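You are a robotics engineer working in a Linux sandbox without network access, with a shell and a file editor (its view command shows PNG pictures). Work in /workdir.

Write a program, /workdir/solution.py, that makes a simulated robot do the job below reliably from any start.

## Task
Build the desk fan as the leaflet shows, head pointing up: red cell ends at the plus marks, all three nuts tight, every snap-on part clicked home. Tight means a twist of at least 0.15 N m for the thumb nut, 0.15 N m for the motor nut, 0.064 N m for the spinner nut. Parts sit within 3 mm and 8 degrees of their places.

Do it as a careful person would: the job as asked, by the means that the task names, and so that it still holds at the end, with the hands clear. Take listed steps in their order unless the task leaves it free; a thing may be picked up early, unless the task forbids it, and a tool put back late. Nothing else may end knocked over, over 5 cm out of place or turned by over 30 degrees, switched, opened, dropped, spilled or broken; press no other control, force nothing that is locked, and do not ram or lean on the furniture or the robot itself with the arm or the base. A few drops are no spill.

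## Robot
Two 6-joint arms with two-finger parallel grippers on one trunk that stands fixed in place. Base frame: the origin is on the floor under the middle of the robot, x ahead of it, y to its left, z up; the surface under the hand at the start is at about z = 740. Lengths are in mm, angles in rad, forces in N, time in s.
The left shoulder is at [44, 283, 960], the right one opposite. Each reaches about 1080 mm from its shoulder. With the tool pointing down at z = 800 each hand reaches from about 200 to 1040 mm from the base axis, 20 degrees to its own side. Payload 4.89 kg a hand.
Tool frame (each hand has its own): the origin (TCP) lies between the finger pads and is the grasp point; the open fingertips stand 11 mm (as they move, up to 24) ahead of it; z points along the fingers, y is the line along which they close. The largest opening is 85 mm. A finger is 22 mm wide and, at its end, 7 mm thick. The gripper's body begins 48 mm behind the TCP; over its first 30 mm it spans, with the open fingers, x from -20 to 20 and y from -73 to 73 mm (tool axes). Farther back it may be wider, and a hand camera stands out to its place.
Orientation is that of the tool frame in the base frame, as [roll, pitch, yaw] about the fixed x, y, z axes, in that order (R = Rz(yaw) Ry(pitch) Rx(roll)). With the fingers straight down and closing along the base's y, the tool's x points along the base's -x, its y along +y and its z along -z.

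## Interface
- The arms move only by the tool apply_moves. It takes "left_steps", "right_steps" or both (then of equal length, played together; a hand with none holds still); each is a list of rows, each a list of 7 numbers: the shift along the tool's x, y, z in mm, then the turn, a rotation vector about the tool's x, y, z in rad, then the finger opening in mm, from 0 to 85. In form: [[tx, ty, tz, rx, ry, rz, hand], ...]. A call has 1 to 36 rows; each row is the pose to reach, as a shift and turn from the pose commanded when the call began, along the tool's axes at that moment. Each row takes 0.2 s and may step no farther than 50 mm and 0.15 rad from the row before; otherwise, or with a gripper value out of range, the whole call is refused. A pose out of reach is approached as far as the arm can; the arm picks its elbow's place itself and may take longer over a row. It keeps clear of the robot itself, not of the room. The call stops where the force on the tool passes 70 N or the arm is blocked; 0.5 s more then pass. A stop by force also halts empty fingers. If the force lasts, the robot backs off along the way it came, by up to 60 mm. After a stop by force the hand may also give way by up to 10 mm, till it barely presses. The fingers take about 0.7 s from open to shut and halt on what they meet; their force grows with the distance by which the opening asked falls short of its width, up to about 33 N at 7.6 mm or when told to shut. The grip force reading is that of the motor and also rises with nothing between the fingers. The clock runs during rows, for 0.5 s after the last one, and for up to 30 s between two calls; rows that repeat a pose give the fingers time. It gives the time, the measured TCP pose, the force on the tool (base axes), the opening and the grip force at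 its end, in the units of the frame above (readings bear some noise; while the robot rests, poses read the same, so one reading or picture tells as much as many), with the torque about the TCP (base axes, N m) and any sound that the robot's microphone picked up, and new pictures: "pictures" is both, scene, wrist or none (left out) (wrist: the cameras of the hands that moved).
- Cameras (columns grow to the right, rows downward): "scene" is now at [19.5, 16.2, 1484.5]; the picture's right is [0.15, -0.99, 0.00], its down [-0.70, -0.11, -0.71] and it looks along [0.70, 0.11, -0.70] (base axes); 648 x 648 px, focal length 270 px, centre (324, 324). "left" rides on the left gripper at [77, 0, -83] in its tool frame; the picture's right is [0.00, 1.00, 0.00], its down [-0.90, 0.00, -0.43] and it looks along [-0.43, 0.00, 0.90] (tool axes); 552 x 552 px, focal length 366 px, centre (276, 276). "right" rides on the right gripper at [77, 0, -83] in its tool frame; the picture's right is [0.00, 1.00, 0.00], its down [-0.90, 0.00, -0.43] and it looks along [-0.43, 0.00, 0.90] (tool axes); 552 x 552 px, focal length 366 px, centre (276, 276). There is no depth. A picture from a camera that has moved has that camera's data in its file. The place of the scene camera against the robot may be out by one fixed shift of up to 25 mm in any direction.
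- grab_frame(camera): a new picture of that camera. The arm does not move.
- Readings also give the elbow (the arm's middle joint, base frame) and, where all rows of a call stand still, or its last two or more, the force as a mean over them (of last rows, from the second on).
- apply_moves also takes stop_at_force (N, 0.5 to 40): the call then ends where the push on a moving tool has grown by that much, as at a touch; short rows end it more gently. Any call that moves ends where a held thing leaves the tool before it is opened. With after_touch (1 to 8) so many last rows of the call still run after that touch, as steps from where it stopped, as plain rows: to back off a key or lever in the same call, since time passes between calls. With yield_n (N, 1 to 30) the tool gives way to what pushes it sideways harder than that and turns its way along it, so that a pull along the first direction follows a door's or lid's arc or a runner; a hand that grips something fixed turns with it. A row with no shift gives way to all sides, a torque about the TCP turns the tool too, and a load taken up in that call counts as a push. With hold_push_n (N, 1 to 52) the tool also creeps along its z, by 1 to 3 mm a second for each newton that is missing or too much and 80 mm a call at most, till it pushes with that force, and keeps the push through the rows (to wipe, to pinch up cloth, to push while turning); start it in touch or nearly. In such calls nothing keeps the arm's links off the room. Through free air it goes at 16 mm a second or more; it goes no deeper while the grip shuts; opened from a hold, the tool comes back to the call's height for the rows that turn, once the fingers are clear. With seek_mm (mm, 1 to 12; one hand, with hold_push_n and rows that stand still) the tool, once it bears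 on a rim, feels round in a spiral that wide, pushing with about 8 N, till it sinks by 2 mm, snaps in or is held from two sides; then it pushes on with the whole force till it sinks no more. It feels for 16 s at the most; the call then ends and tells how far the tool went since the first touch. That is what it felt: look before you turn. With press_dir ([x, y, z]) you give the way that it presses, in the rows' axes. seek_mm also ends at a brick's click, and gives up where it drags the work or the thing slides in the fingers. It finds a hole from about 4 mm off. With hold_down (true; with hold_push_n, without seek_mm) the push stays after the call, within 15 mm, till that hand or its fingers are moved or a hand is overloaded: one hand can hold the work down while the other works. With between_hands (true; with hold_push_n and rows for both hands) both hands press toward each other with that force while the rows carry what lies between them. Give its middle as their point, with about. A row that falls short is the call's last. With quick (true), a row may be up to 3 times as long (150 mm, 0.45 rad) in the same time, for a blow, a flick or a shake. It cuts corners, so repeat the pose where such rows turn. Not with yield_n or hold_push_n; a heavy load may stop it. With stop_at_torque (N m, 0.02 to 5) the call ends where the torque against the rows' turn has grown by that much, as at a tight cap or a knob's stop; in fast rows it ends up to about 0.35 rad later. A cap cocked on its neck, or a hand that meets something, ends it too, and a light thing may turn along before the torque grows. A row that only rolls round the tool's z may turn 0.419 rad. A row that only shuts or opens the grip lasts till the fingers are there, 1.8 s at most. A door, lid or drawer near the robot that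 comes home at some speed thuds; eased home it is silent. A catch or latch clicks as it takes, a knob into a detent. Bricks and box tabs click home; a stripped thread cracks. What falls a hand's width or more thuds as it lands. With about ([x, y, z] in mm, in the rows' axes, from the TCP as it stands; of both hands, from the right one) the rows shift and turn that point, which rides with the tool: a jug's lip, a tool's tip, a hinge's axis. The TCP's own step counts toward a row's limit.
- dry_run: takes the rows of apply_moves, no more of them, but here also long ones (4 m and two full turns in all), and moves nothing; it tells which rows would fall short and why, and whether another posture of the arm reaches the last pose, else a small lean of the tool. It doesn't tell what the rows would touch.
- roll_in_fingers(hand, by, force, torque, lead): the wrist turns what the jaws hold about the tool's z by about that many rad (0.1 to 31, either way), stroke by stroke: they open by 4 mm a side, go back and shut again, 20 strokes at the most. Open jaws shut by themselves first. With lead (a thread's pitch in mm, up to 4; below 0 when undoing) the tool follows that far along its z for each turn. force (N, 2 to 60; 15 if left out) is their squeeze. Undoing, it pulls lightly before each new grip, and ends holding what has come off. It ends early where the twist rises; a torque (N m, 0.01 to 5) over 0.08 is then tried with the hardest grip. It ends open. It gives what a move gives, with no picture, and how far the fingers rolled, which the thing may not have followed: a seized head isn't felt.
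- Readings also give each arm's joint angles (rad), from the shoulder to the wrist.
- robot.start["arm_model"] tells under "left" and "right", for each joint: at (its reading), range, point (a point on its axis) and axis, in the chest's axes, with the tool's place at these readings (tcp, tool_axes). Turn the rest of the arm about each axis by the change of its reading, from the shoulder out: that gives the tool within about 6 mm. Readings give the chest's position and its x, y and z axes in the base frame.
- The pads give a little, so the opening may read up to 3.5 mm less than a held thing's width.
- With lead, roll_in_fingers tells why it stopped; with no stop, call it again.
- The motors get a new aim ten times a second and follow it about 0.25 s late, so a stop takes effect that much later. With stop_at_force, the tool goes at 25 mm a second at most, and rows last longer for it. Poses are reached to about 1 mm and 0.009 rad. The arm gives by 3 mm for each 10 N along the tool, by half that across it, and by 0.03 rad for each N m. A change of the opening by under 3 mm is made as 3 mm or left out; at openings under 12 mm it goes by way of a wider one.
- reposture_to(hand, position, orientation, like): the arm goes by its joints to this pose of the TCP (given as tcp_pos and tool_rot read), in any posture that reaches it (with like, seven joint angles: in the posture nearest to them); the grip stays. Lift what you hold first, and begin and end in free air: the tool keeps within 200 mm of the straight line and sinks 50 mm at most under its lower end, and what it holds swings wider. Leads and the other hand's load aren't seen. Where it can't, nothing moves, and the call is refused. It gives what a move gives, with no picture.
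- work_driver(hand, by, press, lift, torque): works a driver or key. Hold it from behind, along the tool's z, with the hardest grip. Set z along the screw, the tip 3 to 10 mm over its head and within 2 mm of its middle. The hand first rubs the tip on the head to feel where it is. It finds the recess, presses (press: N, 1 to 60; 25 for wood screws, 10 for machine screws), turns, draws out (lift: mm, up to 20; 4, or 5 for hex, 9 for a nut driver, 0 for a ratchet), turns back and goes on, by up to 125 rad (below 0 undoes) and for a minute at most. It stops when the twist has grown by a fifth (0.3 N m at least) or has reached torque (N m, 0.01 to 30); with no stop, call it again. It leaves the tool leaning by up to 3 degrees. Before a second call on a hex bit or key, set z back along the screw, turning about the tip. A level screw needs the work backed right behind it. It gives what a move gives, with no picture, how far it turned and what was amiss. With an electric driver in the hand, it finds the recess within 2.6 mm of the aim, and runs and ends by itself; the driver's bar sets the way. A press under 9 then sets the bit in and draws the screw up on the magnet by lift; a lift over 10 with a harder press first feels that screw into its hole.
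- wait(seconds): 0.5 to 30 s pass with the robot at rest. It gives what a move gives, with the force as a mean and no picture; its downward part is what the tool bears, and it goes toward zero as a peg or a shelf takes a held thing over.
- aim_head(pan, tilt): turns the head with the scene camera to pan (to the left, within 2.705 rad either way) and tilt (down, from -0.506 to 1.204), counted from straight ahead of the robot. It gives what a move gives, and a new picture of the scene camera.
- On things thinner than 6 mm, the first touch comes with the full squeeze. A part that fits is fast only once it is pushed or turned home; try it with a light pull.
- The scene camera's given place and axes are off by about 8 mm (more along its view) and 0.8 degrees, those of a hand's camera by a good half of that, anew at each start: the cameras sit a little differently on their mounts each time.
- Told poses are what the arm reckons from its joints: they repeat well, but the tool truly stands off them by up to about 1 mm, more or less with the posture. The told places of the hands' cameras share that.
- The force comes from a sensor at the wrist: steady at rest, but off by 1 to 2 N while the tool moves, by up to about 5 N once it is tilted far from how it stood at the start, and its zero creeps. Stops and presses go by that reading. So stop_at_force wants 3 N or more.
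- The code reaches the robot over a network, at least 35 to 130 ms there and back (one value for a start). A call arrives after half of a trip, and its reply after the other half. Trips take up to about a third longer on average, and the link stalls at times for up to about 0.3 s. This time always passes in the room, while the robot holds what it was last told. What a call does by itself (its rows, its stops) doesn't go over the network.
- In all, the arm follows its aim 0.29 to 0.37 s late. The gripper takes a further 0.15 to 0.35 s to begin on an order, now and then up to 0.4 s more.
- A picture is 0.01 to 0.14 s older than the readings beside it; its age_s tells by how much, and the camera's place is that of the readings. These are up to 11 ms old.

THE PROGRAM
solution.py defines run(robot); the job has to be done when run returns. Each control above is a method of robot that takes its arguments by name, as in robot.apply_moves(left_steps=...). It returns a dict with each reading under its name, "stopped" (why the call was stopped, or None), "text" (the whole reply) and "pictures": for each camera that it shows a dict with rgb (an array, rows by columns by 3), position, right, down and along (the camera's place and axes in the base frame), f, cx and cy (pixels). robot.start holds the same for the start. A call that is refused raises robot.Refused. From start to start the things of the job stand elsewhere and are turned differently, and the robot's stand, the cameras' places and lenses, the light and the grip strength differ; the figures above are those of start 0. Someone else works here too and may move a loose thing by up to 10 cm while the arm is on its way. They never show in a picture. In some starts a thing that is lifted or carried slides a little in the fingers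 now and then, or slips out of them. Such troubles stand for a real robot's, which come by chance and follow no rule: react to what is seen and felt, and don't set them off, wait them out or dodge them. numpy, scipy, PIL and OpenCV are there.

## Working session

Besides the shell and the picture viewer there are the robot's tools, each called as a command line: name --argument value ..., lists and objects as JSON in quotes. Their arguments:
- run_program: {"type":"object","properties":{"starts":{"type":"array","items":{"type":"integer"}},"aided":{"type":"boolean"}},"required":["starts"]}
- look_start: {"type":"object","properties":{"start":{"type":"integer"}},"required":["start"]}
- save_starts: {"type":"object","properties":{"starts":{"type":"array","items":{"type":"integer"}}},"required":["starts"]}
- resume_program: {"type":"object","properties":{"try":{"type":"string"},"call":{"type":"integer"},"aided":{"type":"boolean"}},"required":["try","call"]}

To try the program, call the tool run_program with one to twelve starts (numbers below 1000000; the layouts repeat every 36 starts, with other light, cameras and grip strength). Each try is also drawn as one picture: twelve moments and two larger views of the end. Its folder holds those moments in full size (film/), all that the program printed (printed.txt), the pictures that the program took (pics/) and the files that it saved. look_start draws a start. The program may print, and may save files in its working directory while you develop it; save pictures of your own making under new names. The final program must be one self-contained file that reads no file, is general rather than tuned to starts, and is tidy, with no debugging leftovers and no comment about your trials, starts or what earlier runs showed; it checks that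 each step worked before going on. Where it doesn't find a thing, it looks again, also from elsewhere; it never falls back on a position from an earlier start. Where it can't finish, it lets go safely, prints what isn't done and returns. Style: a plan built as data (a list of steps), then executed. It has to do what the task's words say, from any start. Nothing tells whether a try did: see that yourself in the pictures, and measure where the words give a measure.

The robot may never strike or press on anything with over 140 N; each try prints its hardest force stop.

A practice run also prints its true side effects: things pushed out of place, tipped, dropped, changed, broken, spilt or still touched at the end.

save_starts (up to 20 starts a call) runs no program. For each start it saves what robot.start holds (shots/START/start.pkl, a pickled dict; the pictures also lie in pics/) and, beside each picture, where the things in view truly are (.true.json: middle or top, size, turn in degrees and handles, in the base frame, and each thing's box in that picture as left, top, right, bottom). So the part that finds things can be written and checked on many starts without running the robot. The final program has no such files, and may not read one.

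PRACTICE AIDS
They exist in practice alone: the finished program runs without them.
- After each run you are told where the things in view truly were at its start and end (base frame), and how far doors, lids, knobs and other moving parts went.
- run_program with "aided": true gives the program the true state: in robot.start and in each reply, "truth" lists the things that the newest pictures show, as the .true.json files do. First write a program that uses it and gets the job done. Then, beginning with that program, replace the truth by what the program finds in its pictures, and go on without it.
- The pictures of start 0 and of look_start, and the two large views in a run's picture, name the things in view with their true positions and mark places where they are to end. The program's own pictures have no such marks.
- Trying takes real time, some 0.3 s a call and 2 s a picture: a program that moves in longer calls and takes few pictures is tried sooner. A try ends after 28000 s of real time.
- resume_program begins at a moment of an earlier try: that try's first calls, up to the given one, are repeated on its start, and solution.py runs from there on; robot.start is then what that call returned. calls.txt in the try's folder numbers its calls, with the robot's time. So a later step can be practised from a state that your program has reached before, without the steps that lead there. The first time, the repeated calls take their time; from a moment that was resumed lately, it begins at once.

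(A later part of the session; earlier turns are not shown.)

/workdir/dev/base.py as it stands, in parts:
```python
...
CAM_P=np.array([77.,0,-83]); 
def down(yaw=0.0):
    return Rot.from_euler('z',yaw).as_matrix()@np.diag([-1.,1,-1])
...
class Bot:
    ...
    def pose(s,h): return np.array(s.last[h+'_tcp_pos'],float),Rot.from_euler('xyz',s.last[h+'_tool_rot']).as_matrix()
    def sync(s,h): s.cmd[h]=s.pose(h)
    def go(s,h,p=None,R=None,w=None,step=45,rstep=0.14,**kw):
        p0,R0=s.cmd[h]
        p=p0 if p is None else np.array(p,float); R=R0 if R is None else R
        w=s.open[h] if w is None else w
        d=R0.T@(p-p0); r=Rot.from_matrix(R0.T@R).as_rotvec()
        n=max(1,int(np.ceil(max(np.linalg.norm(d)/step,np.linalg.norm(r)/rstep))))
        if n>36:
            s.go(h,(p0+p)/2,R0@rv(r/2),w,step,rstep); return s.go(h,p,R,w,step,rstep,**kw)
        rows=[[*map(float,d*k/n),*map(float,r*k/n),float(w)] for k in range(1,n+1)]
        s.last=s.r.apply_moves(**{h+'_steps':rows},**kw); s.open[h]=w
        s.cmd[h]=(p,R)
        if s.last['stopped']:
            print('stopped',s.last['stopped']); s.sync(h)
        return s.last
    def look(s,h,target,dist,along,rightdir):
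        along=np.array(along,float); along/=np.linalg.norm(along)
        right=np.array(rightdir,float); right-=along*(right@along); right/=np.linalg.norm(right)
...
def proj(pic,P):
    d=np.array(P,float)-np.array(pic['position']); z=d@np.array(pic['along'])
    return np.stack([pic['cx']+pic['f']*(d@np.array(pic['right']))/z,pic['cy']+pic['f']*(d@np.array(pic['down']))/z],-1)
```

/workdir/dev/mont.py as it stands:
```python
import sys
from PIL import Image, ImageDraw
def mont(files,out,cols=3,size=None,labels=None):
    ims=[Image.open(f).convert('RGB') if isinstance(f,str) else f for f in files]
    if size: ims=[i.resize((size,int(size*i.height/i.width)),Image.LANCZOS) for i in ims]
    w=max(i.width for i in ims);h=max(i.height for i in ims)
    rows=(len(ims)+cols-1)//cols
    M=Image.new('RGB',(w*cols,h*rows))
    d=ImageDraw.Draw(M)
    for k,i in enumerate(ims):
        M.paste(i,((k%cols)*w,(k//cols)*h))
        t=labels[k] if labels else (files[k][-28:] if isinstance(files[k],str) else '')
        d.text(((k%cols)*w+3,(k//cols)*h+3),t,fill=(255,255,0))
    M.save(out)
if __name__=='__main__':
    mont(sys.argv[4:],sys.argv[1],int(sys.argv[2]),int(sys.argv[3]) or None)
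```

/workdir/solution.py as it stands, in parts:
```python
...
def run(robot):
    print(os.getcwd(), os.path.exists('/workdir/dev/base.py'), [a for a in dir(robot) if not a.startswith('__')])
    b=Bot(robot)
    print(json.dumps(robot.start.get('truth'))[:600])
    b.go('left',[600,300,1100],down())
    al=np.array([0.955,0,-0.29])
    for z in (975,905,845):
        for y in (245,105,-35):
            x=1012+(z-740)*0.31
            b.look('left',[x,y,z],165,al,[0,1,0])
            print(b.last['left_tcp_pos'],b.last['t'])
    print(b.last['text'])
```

View /workdir/view/a.png

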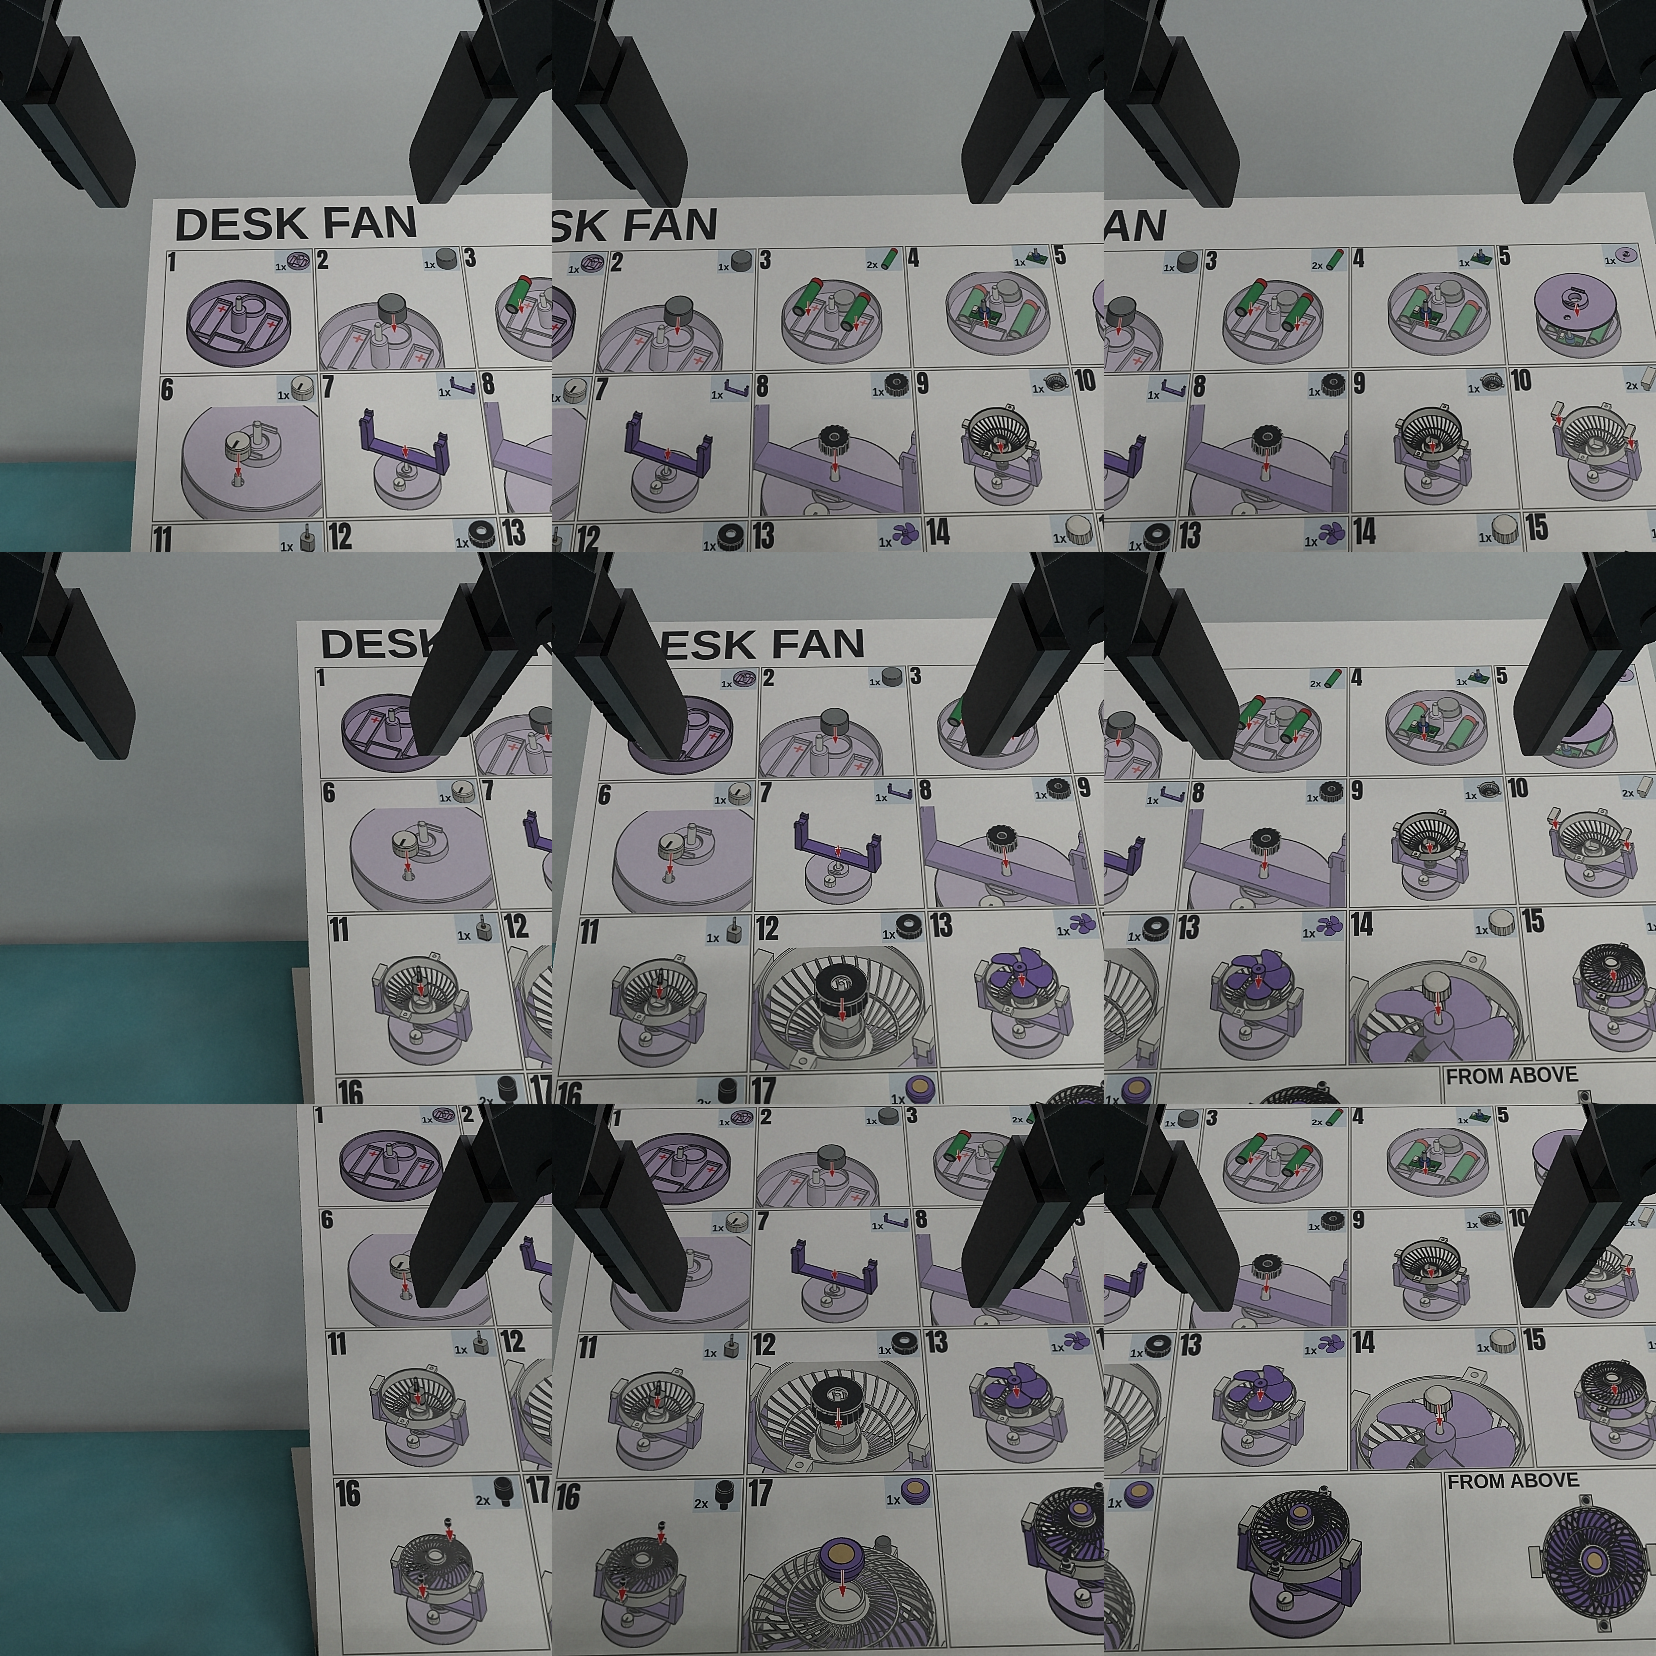

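```bash
cd /workdir; python3 - <<'E'
import re
s=open('dev/base.py').read()
s=s.replace("""        if s.last['stopped']:
            print('stopped',s.last['stopped']); s.sync(h)
""","""        if s.last['stopped']:
            print('stopped',s.last['stopped']); s.sync(h)
        elif np.linalg.norm(s.pose(h)[0]-p)>6 or np.linalg.norm(Rot.from_matrix(s.pose(h)[1].T@R).as_rotvec())>0.04:
            print('short',p,s.pose(h)[0],s.last['text'][:300]); s.sync(h)
""")
open('dev/base.py','w').write(s)
E
cat dev/base.py > solution.py; cat >> solution.py <<'E'
def run(robot):
    b=Bot(robot)
    seen={}
    def note():
        for t in b.last.get('truth',[]): seen[(t['name'],tuple(t['centre']))]=t
    note()
    shots=[]
    def view(h,name,P,dist,tilt,az):
        # az: horizontal direction the camera looks along
        al=np.array([math.sin(tilt)*math.cos(az),math.sin(tilt)*math.sin(az),-math.cos(tilt)])
        rt=np.array([-math.sin(az),math.cos(az),0])
        p,R=b.cmd[h]
        if p[2]<900: b.go(h,[p[0],p[1],900])
        right=rt; dn=np.cross(al,right); a=math.atan2(.4287,.9034)
        C=np.array([[0,1,0],[-math.cos(a),0,-math.sin(a)],[-math.sin(a),0,math.cos(a)]]).T
        R=np.array([right,dn,al]).T@C.T
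        p=np.array(P)-al*dist-R@CAM_P
        b.go(h,[p[0],p[1],max(900,p[2])],R); b.go(h,p,R)
        r=robot.grab_frame(camera=h)
        for t in r.get('truth',[]): seen[(t['name'],tuple(t['centre']))]=t
        pic=r['pictures'][h]; pic['name']=name; shots.append(pic)
    b.go('right',[450,-550,1050],down())
    L=[('base',[723,22,765],165),('deck',[648,216,750],165),('yoke',[777,219,780],200),('board',[932,25,750],150),('motor',[846,103,775],160),('cap',[876,205,750],150),('knob',[941,297,748],140),('rotor',[829,448,750],160),('cell',[693,486,750],150),('tray',[620,385,745],160),('ballast',[585,93,750],140)]
    for n,P,d in L:
        view('left',n,P,d+10,0.0,0)
        view('left',n,P,d,0.75,0.6 if P[0]<900 else 0.3)
        view('left',n,P,d,0.75,-0.9)
    b.go('left',[600,300,1000],down()); b.go('left',[450,550,1050],down())
    Rr=[('tnut',[598,-38,750],140),('mguard',[668,-173,770],175),('mnut',[834,-118,750],140),('plug',[845,-34,750],140),('dguard',[853,-406,760],165),('snut',[655,-331,750],140)]
    for n,P,d in Rr:
        view('right',n,P,d+10,0.0,0)
        view('right',n,P,d,0.75,0.6)
        view('right',n,P,d,0.75,-0.9)
    pickle.dump(shots,open('shots.pkl','wb'))
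    for k in sorted(seen): print(seen[k])
E
```

```text
(no output)
```

run_program --starts '[3]' --aided true

```text
start 3: the program ran to its end; ended at 261 s after 205 calls; force stops 0; side effects: none; picture: runs/003_start3/film.png
truly, at the start (base frame, mm): round fan base middle [723.0, 22.0, 772.0], turned -96.0 degrees; steel ballast middle [585.0, 93.0, 750.0], turned -92.0 degrees; long cell middle [612.0, 552.0, 749.0], turned 144.0 degrees; long cell middle [693.0, 486.0, 749.0], turned -98.0 degrees; fan yoke middle [777.0, 219.0, 781.0], turned -88.0 degrees; motor guard middle [668.0, -173.0, 769.0], turned -90.0 degrees; large motor middle [846.0, 103.0, 774.0], turned 22.0 degrees; large rotor middle [829.0, 448.0, 751.0], turned -87.0 degrees; domed guard middle [853.0, -406.0, 759.0], turned -101.0 degrees; speed board middle [932.0, 25.0, 755.0], turned -66.0 degrees; base deck middle [648.0, 216.0, 750.0], turned -86.0 degrees; speed knob middle [941.0, 297.0, 747.0], turned -5.0 degrees; thumb nut middle [598.0, -38.0, 748.0], turned -137.0 degrees; pivot cap middle [876.0, 205.0, 748.0], turned 56.0 degrees; pivot cap middle [866.0, -229.0, 748.0], turned -153.0 degrees; motor nut middle [834.0, -118.0, 749.0], turned -6.0 degrees
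truly, at the end (base frame, mm): round fan base middle [723.0, 22.0, 772.0], turned -96.0 degrees; steel ballast middle [585.0, 93.0, 750.0], turned -92.0 degrees; long cell middle [612.0, 552.0, 749.0], turned 144.0 degrees; long cell middle [693.0, 486.0, 749.0], turned -98.0 degrees; fan yoke middle [777.0, 219.0, 781.0], turned -88.0 degrees; motor guard middle [668.0, -173.0, 769.0], turned -90.0 degrees; large motor middle [846.0, 103.0, 774.0], turned 22.0 degrees; large rotor middle [829.0, 448.0, 751.0], turned -87.0 degrees; domed guard middle [853.0, -406.0, 759.0], turned -101.0 degrees; speed board middle [906.0, 98.0, 755.0], turned -67.0 degrees; base deck middle [648.0, 216.0, 750.0], turned -86.0 degrees; speed knob middle [941.0, 297.0, 747.0], turned -5.0 degrees; thumb nut middle [598.0, -38.0, 748.0], turned -137.0 degrees; pivot cap middle [876.0, 205.0, 748.0], turned 56.0 degrees; pivot cap middle [866.0, -229.0, 748.0], turned -153.0 degrees; motor nut middle [834.0, -118.0, 749.0], turned -6.0 degrees
eck', 'centre': [648.0, 216.0, 750.0], 'size': [138.0, 138.0, 20.0], 'yaw': -86.0, 'tilt': 0, 'foot_top_z': [740.0, 761.0]}
{'name': 'domed guard', 'centre': [853.0, -406.0, 759.0], 'size': [149.0, 182.0, 38.0], 'yaw': -101.0, 'tilt': 0, 'foot_top_z': [740.0, 778.0]}
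{'name': 'fan yoke', 'centre': [777.0, 219.0, 781.0], 'size': [188.0, 40.0, 82.0], 'yaw': -88.0, 'tilt': 0, 'foot_top_z': [740.0, 822.0]}
{'name': 'large motor', 'centre': [846.0, 103.0, 774.0], 'size': [32.0, 24.0, 68.0], 'yaw': 22.0, 'tilt': 0, 'foot_top_z': [740.0, 808.0]}
{'name': 'large rotor', 'centre': [829.0, 448.0, 751.0], 'size': [130.0, 128.0, 22.0], 'yaw': -87.0, 'tilt': 0, 'foot_top_z': [740.0, 762.0]}
{'name': 'long cell', 'centre': [612.0, 552.0, 749.0], 'size': [65.0, 18.0, 18.0], 'yaw': 144.0, 'tilt': 0, 'foot_top_z': [740.0, 758.0]}
{'name': 'long cell', 'centre': [693.0, 486.0, 749.0], 'size': [65.0, 18.0, 18.0], 'yaw': -98.0, 'tilt': 0, 'foot_top_z': [740.0, 758.0]}
{'name': 'motor guard', 'centre': [668.0, -173.0, 769.0], 'size': [186.0, 182.0, 58.0], 'yaw': -90.0, 'tilt': 0, 'foot_top_z': [740.0, 798.0]}
{'name': 'motor nut', 'centre': [834.0, -118.0, 749.0], 'size': [48.0, 48.0, 17.0], 'yaw': -6.0, 'tilt': 0, 'foot_top_z': [740.0, 757.0]}
{'name': 'pivot cap', 'centre': [866.0, -229.0, 748.0], 'size': [16.0, 41.0, 17.0], 'yaw': -153.0, 'tilt': 0, 'foot_top_z': [740.0, 757.0]}
{'name': 'pivot cap', 'centre': [876.0, 205.0, 748.0], 'size': [16.0, 41.0, 17.0], 'yaw': 56.0, 'tilt': 0, 'foot_top_z': [740.0, 757.0]}
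{'name': 'round fan base', 'centre': [723.0, 22.0, 772.0], 'size': [140.0, 140.0, 65.0], 'yaw': -96.0, 'tilt': 0, 'foot_top_z': [740.0, 805.0]}
{'name': 'speed board', 'centre': [906.0, 98.0, 755.0], 'size': [40.0, 24.0, 31.0], 'yaw': -67.0, 'tilt': 0, 'foot_top_z': [740.0, 771.0]}
{'name': 'speed board', 'centre': [912.0, 81.0, 755.0], 'size': [40.0, 24.0, 31.0], 'yaw': -67.0, 'tilt': 0, 'foot_top_z': [740.0, 771.0]}
{'name': 'speed board', 'centre': [932.0, 25.0, 755.0], 'size': [40.0, 24.0, 31.0], 'yaw': -66.0, 'tilt': 0, 'foot_top_z': [740.0, 771.0]}
{'name': 'speed knob', 'centre': [941.0, 297.0, 747.0], 'size': [24.0, 24.0, 14.0], 'yaw': -5.0, 'tilt': 0, 'foot_top_z': [740.0, 754.0]}
{'name': 'steel ballast', 'centre': [585.0, 93.0, 750.0], 'size': [32.0, 32.0, 20.0], 'yaw': -92.0, 'tilt': 0, 'foot_top_z': [740.0, 760.0]}
{'name': 'thumb nut', 'centre': [598.0, -38.0, 748.0], 'size': [29.0, 29.0, 16.0], 'yaw': -137.0, 'tilt': 0, 'foot_top_z': [740.0, 756.0]}
```

```bash
cd /workdir; grep -v "^{" runs/003_start3/printed.txt | head; cat > dev/v1.py <<'E'
import sys,pickle; sys.path.insert(0,'dev')
from mont import *
S=pickle.load(open(sys.argv[1],'rb'))
names=sys.argv[4:]; crop=int(sys.argv[2]); size=int(sys.argv[3])
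ims=[];lab=[]
for i,p in enumerate(S):
    if p['name'] in names:
        im=Image.fromarray(p['rgb']).crop((276-crop,276-crop,276+crop,276+crop)).rotate(180).resize((size,size),Image.LANCZOS)
        ims.append(im);lab.append(f"{i} {p['name']}")
mont(ims,'view/a.png',3,labels=lab)
E
python3 dev/v1.py runs/003_start3/shots.pkl 200 560 base deck yoke
```

```text
short [965.98  25.   900.  ] [876.6 118.8 899.2] t: 48.9
left_tcp_pos: [876.6, 118.8, 899.2]
left_tool_rot: [-3.058, -0.127, 2.759]
left_force: [-0.2, -0.6, 0.0]
left_ft_torque: [0.1, -0.02, -0.01]
left_gripper_width: 85.3
left_gripper_force: 0.0
left_joint angles: [0.183, 1.279, 0.0, 0.112, 1.25, 1.513, -0.199]
left_elbow: [459.0, 338.9, 1082.0]
```

View /workdir/view/a.png

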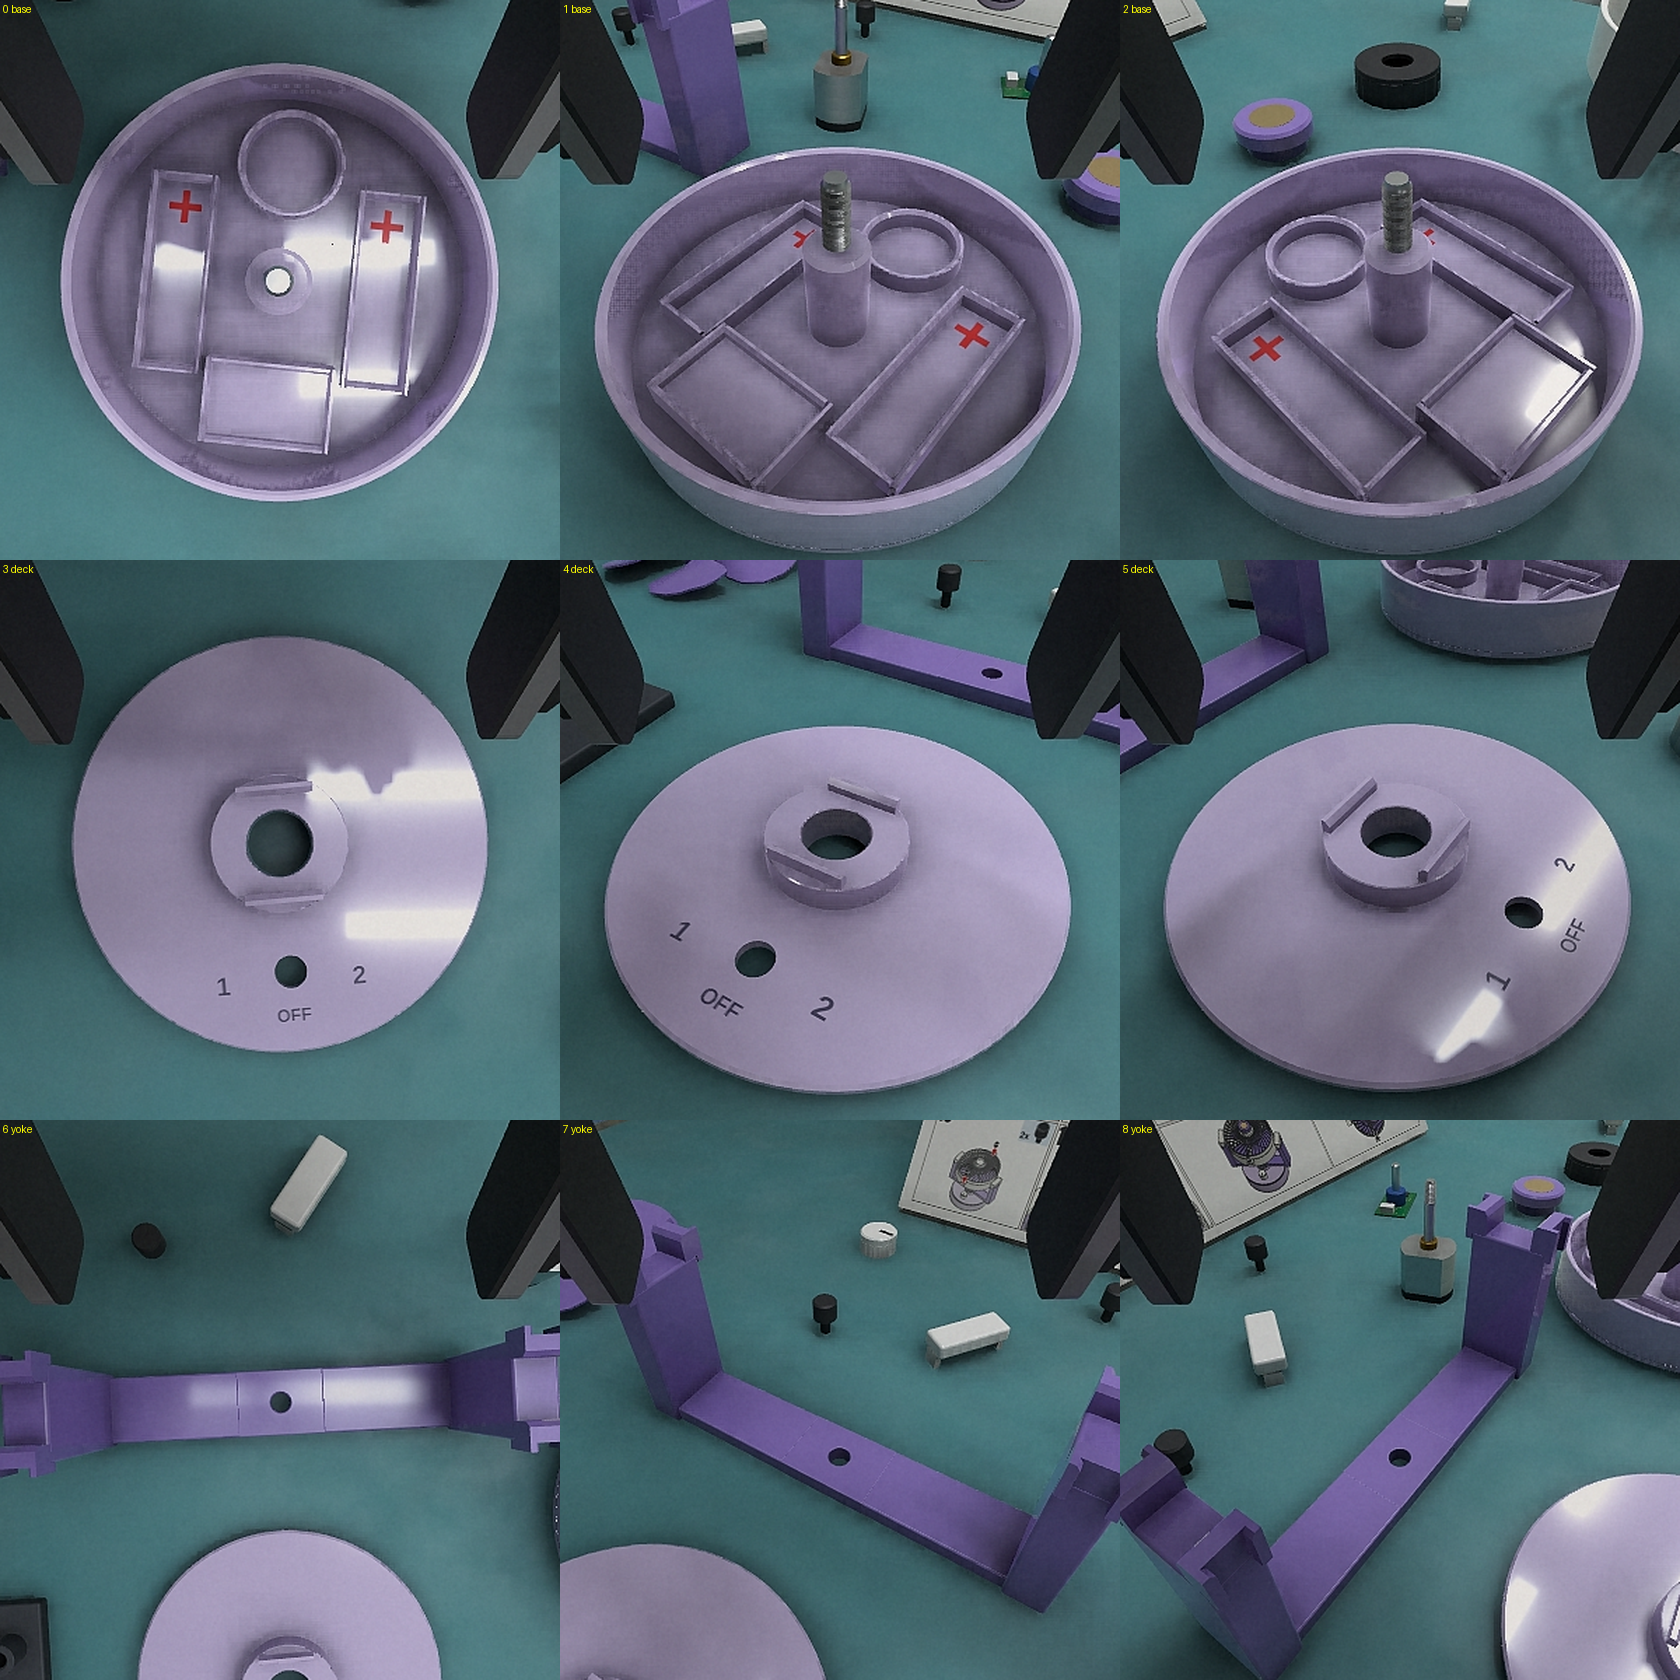

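```bash
cd /workdir; cat > dev/v2.py <<'E'
import sys,pickle; sys.path.insert(0,'dev')
from mont import *
from base import *
def crop(p,P,half,size):
    u,v=proj(p,P); d=(np.array(P)-p['position'])@p['along']; h=half*p['f']/d
    im=Image.fromarray(p['rgb']).resize((size,size),Image.BICUBIC,box=(max(0,u-h),max(0,v-h),min(552,u+h),min(552,v+h))).rotate(180)
    return im
E
python3 - <<'E'
import sys; sys.path.insert(0,'dev')
from v2 import *
S=pickle.load(open('runs/003_start3/shots.pkl','rb'))
ims=[];lab=[]
for n,P,h in [('motor',[846,103,775],45),('cap',[876,205,750],30),('knob',[941,297,748],22),('ballast',[585,93,750],28),('tnut',[598,-38,750],24),('mnut',[834,-118,750],32),('plug',[845,-34,750],26),('snut',[655,-331,750],22),('cell',[693,486,750],42),('tray',[620,385,745],65)]:
    for i,p in enumerate(S):
        if p['name']==n: ims.append(crop(p,P,h,280));lab.append(f'{i} {n}')
mont(ims,'view/a.png',6,labels=lab)
E
```

```text
(no output)
```

View /workdir/view/a.png

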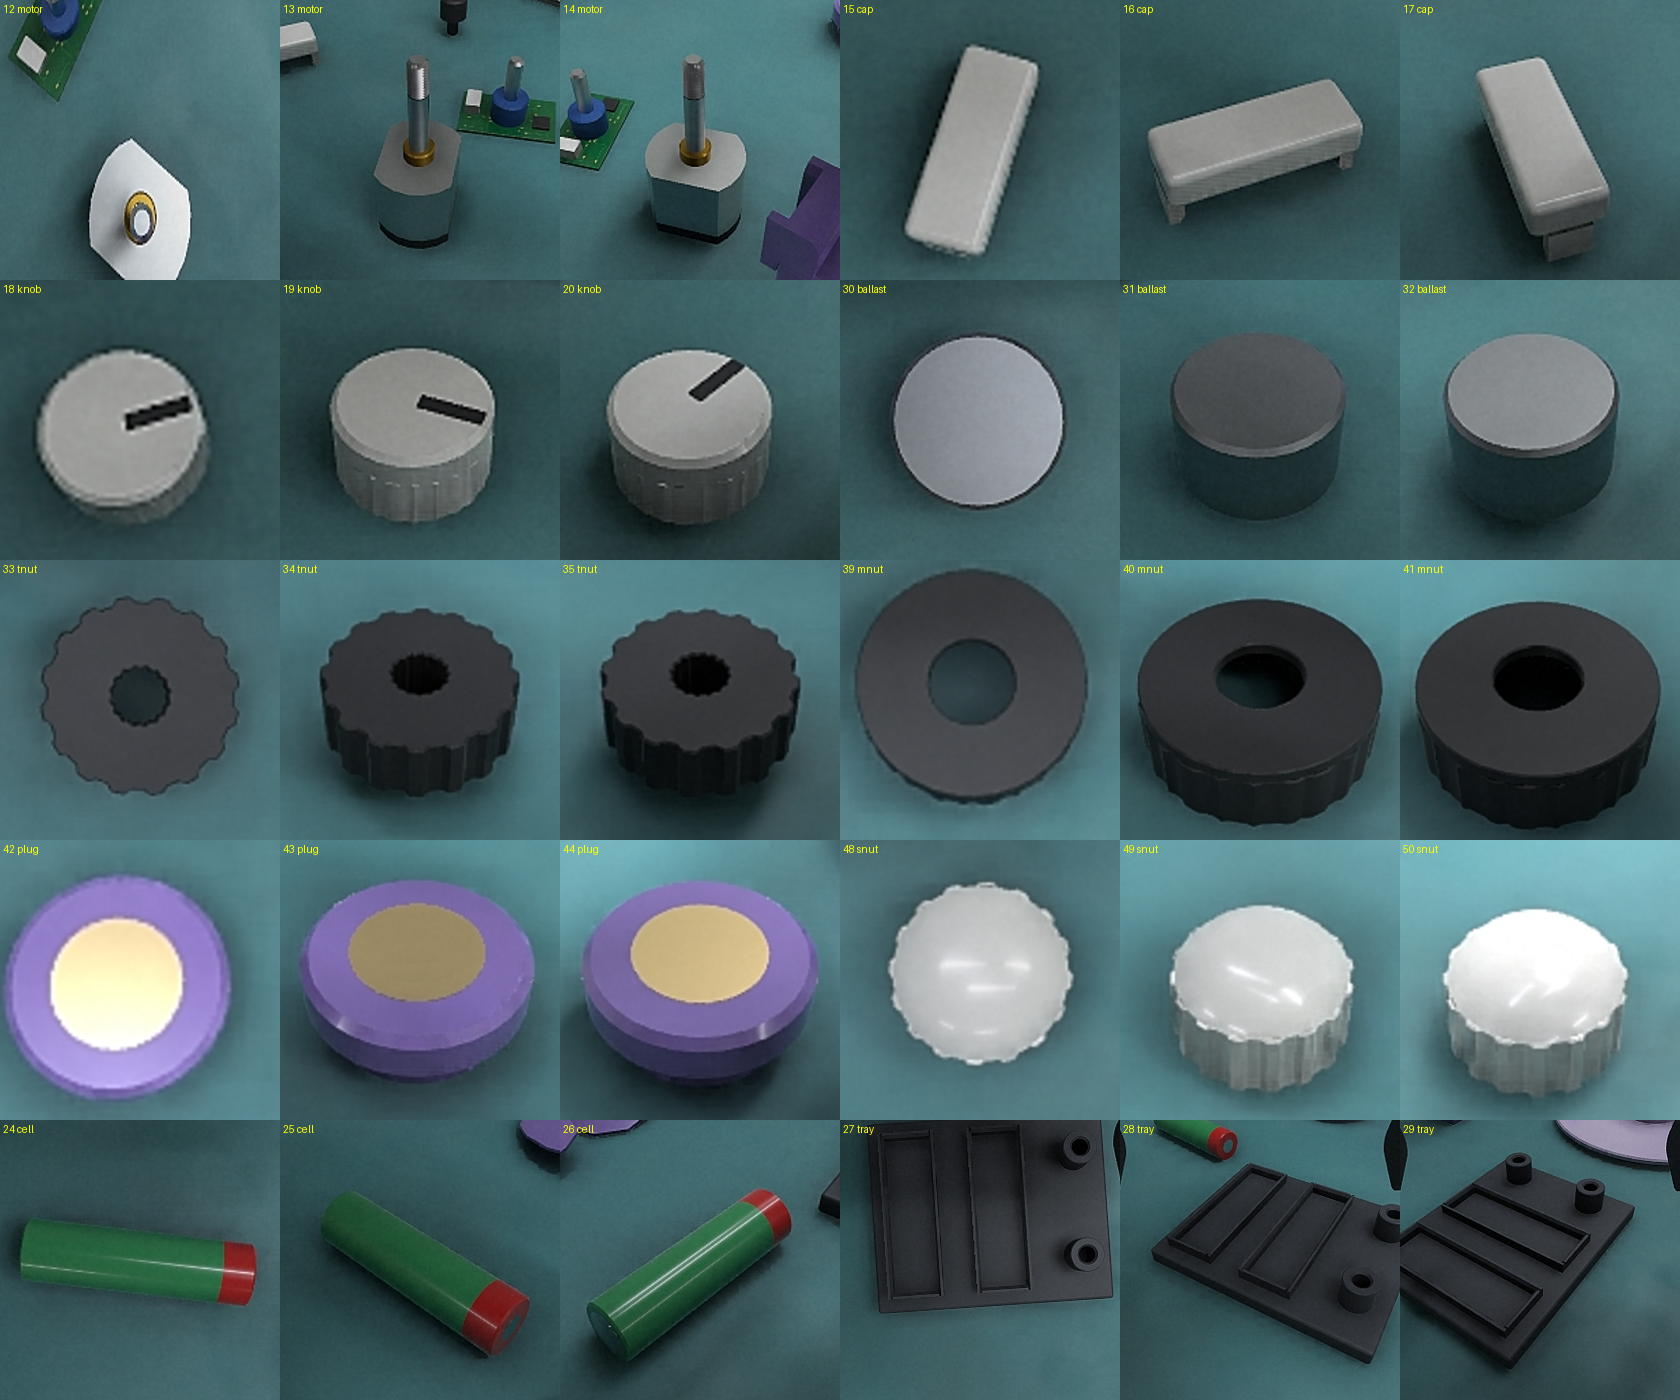

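```bash
cd /workdir; sed -i "s#view/a.png#view/b.png#" dev/v1.py; python3 dev/v1.py runs/003_start3/shots.pkl 230 540 mguard dguard rotor
```

```text
(no output)
```

View /workdir/view/b.png

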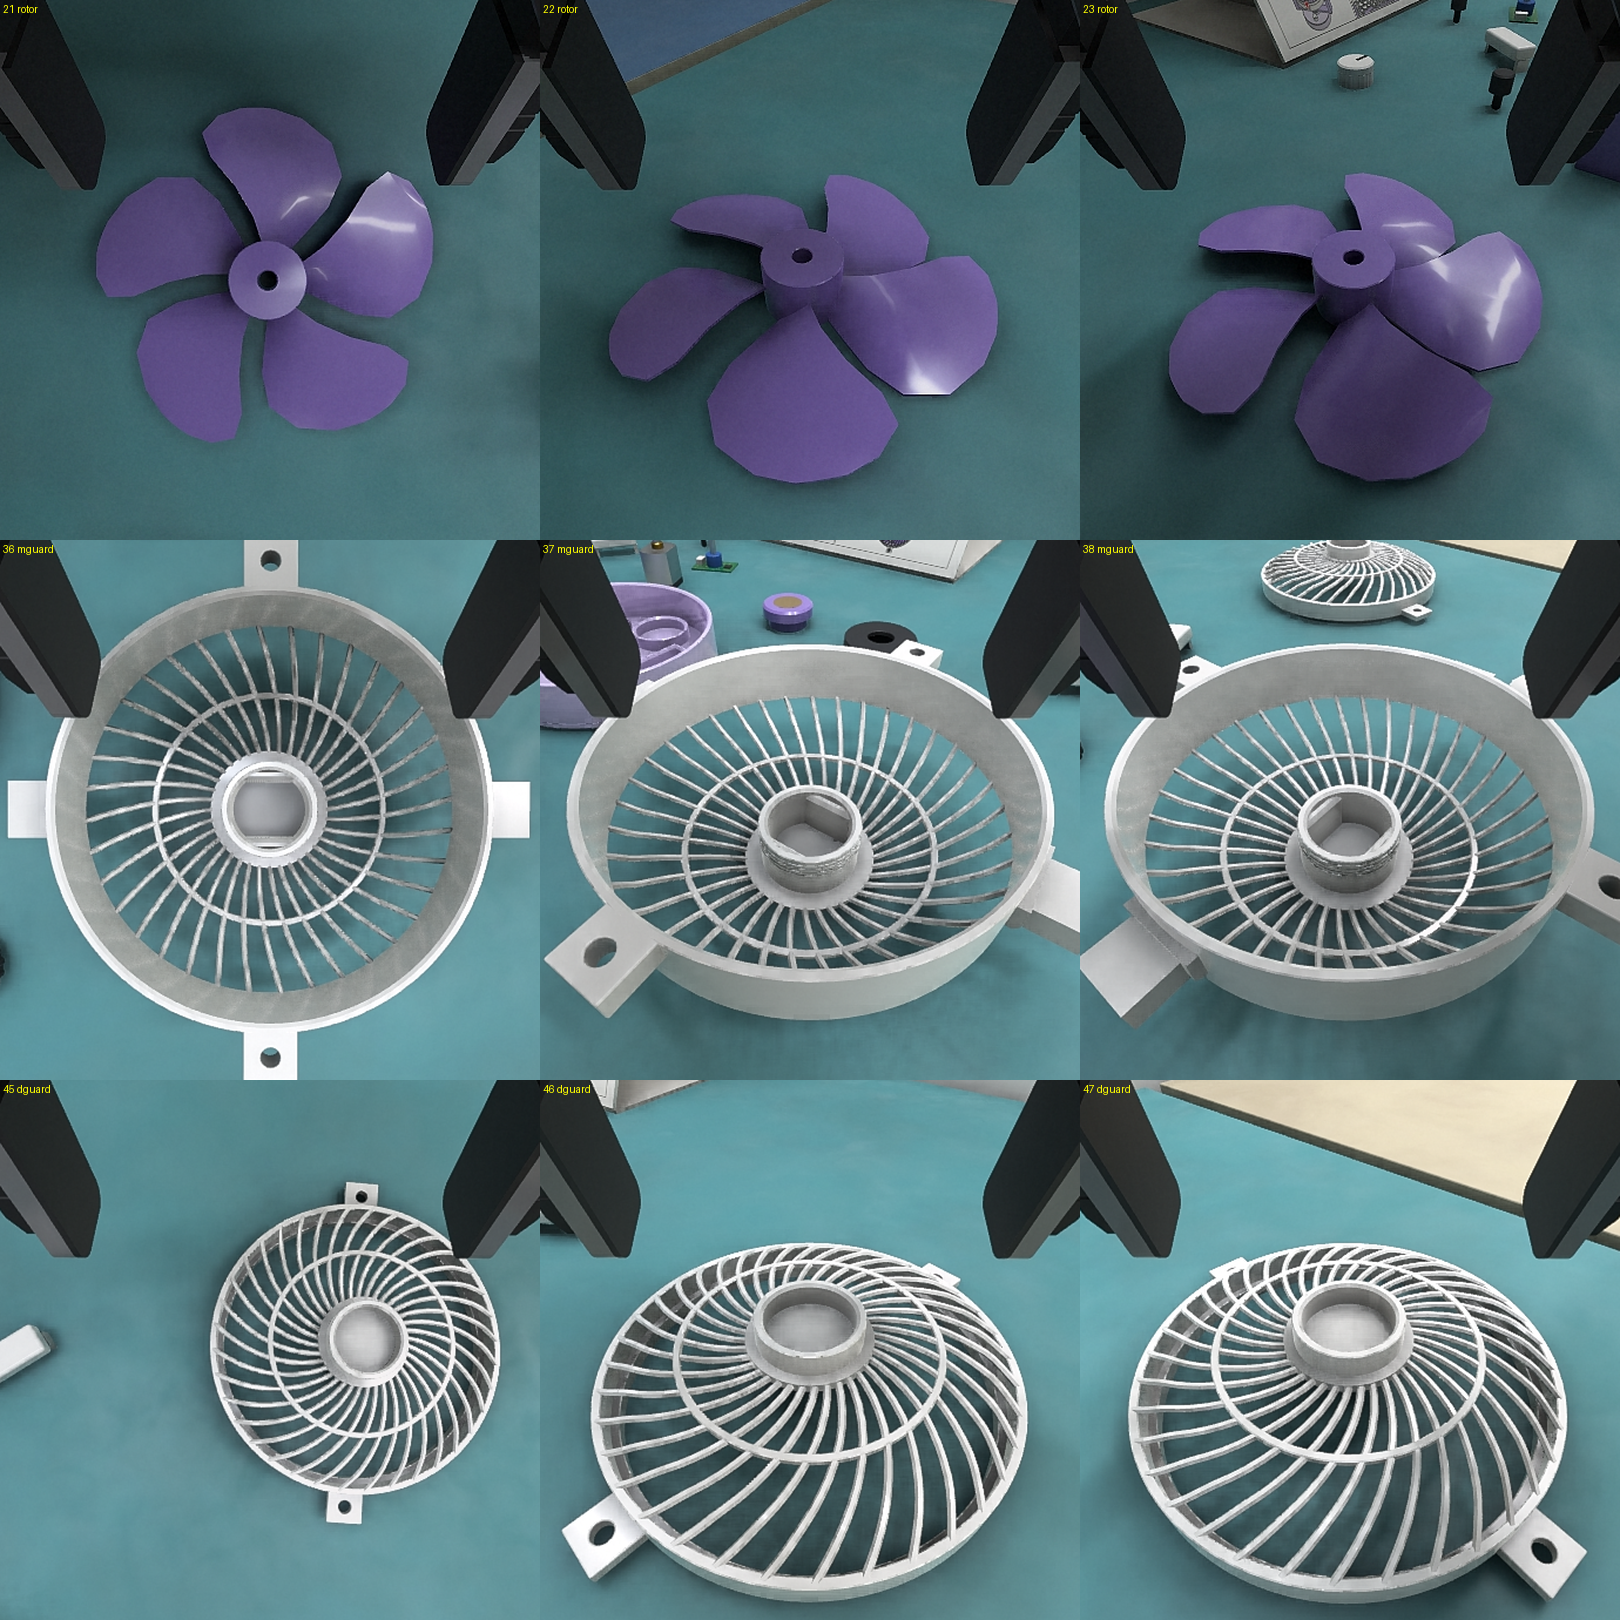

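```bash
cd /workdir; python3 - <<'E'
import sys; sys.path.insert(0,'dev')
from base import *
from mont import *
import cv2
ims=[]
for s in range(20):
    d=pickle.load(open(f'shots/{s}/start.pkl','rb')); p=d['pictures']['scene']
    X,Y=np.meshgrid(np.arange(1150,380,-3.),np.arange(850,-700,-3.),indexing='ij')
    uv=proj(p,np.stack([X,Y,np.full_like(X,745)],-1)).astype(np.float32)
    ims.append(Image.fromarray(cv2.remap(p['rgb'],uv[...,0],uv[...,1],cv2.INTER_CUBIC)))
mont(ims[6:],'view/a.png',3,labels=[str(s) for s in range(6,20)])
from collections import defaultdict
A=defaultdict(list)
for s in range(20):
    T={}
    for c in ['scene','left','right']:
        for t in json.load(open(f'shots/{s}/pics/000_{c}.true.json'))['things']:
            T[(t['name'],tuple(t['centre']))]=t
    for t in T.values(): A[t['name']].append(t['centre']+[t['yaw'],t['tilt']]+t['size'])
for k,v in A.items():
    v=np.array(v); print(f'{k:16}',len(v),v.min(0).astype(int),v.max(0).astype(int))
print([v[3] for v in A['round fan base']],[v[3] for v in A['base deck']],[v[3] for v in A['motor guard']])
print([v[:2] for v in A['round fan base']])
E
grep -c . runs/003_start3/printed.txt; grep "^{" runs/003_start3/printed.txt | cut -c1-60 | awk -F"'" '{print $4}' | sort | uniq -c
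```

```text
round fan base   20 [ 591  -30  772 -103    0  140  140   65] [822 186 772 -83   0 140 140  65]
steel ballast    20 [ 468   16  750 -106    0   32   32   20] [926 307 750 175   0  32  32  20]
long cell        40 [ 452  316  749 -179    0   65   18   18] [784 697 757 161 108  65  18  18]
fan yoke         20 [ 687  161  781 -105    0  188   40   82] [925 446 781 179   0 188  40  82]
motor guard      20 [ 563 -229  769  -96    0  186  182   58] [756 -11 769   4   0 186 182  58]
large motor      20 [ 531 -183  774 -171    0   32   24   68] [1032  175  774  168    0   32   24   68]
large rotor      20 [ 686  368  751 -175    0  130  128   22] [1002  638  751  160    0  130  128   22]
domed guard      20 [ 677 -501  759 -165    0  149  182   38] [1050 -160  759  179    0  149  182   38]
speed board      20 [616 -34 755 -94   0  40  24  31] [1037  503  755  163    0   40   24   31]
base deck        20 [536 166 750 -94   0 138 138  20] [751 380 750  87   0 138 138  20]
speed knob       19 [ 750  -86  747 -171    0   24   24   14] [1089  392  747  141    0   24   24   14]
thumb nut        20 [ 472  -88  748 -160    0   29   29   16] [694 155 748 174   0  29  29  16]
pivot cap        40 [ 583 -229  748 -178    0   16   41   17] [1009  412  748  165    0   16   41   17]
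motor nut        20 [ 722 -267  749 -163    0   48   48   17] [970   4 749 155   0  48  48  17]
spinner nut      1 [ 574 -215  748   88    0   25   26   17] [ 574 -215  748   88    0   25   26   17]
[-91.0, -85.0, -91.0, -96.0, -93.0, -87.0, -96.0, -95.0, -83.0, -91.0, -91.0, -90.0, -93.0, -103.0, -90.0, -94.0, -88.0, -97.0, -90.0, -89.0] [-86.0, -87.0, 87.0, -86.0, -89.0, 75.0, -94.0, -79.0, -89.0, -80.0, 80.0, 68.0, -85.0, -80.0, -94.0, -88.0, -83.0, -90.0, -84.0, -71.0] [-89.0, -96.0, -88.0, -90.0, -89.0, -87.0, -89.0, -90.0, -92.0, -87.0, -86.0, -10.0, -90.0, -86.0, 4.0, -86.0, -94.0, -86.0, -86.0, 0.0]
[[743.0, 121.0], [639.0, 186.0], [708.0, -30.0], [723.0, 22.0], [591.0, 130.0], [747.0, 137.0], [770.0, 130.0], [667.0, 121.0], [735.0, 124.0], [711.0, 140.0], [811.0, 19.0], [697.0, 85.0], [777.0, -30.0], [765.0, 30.0], [733.0, 30.0], [799.0, 137.0], [641.0, -11.0], [760.0, 125.0], [790.0, 70.0], [822.0, -11.0]]
166
      1 base deck
      1 domed guard
      1 fan yoke
      1 large motor
      1 large rotor
      2 long cell
      1 motor guard
      1 motor nut
      2 pivot cap
      1 round fan base
      3 speed board
      1 speed knob
      1 steel ballast
      1 thumb nut
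```

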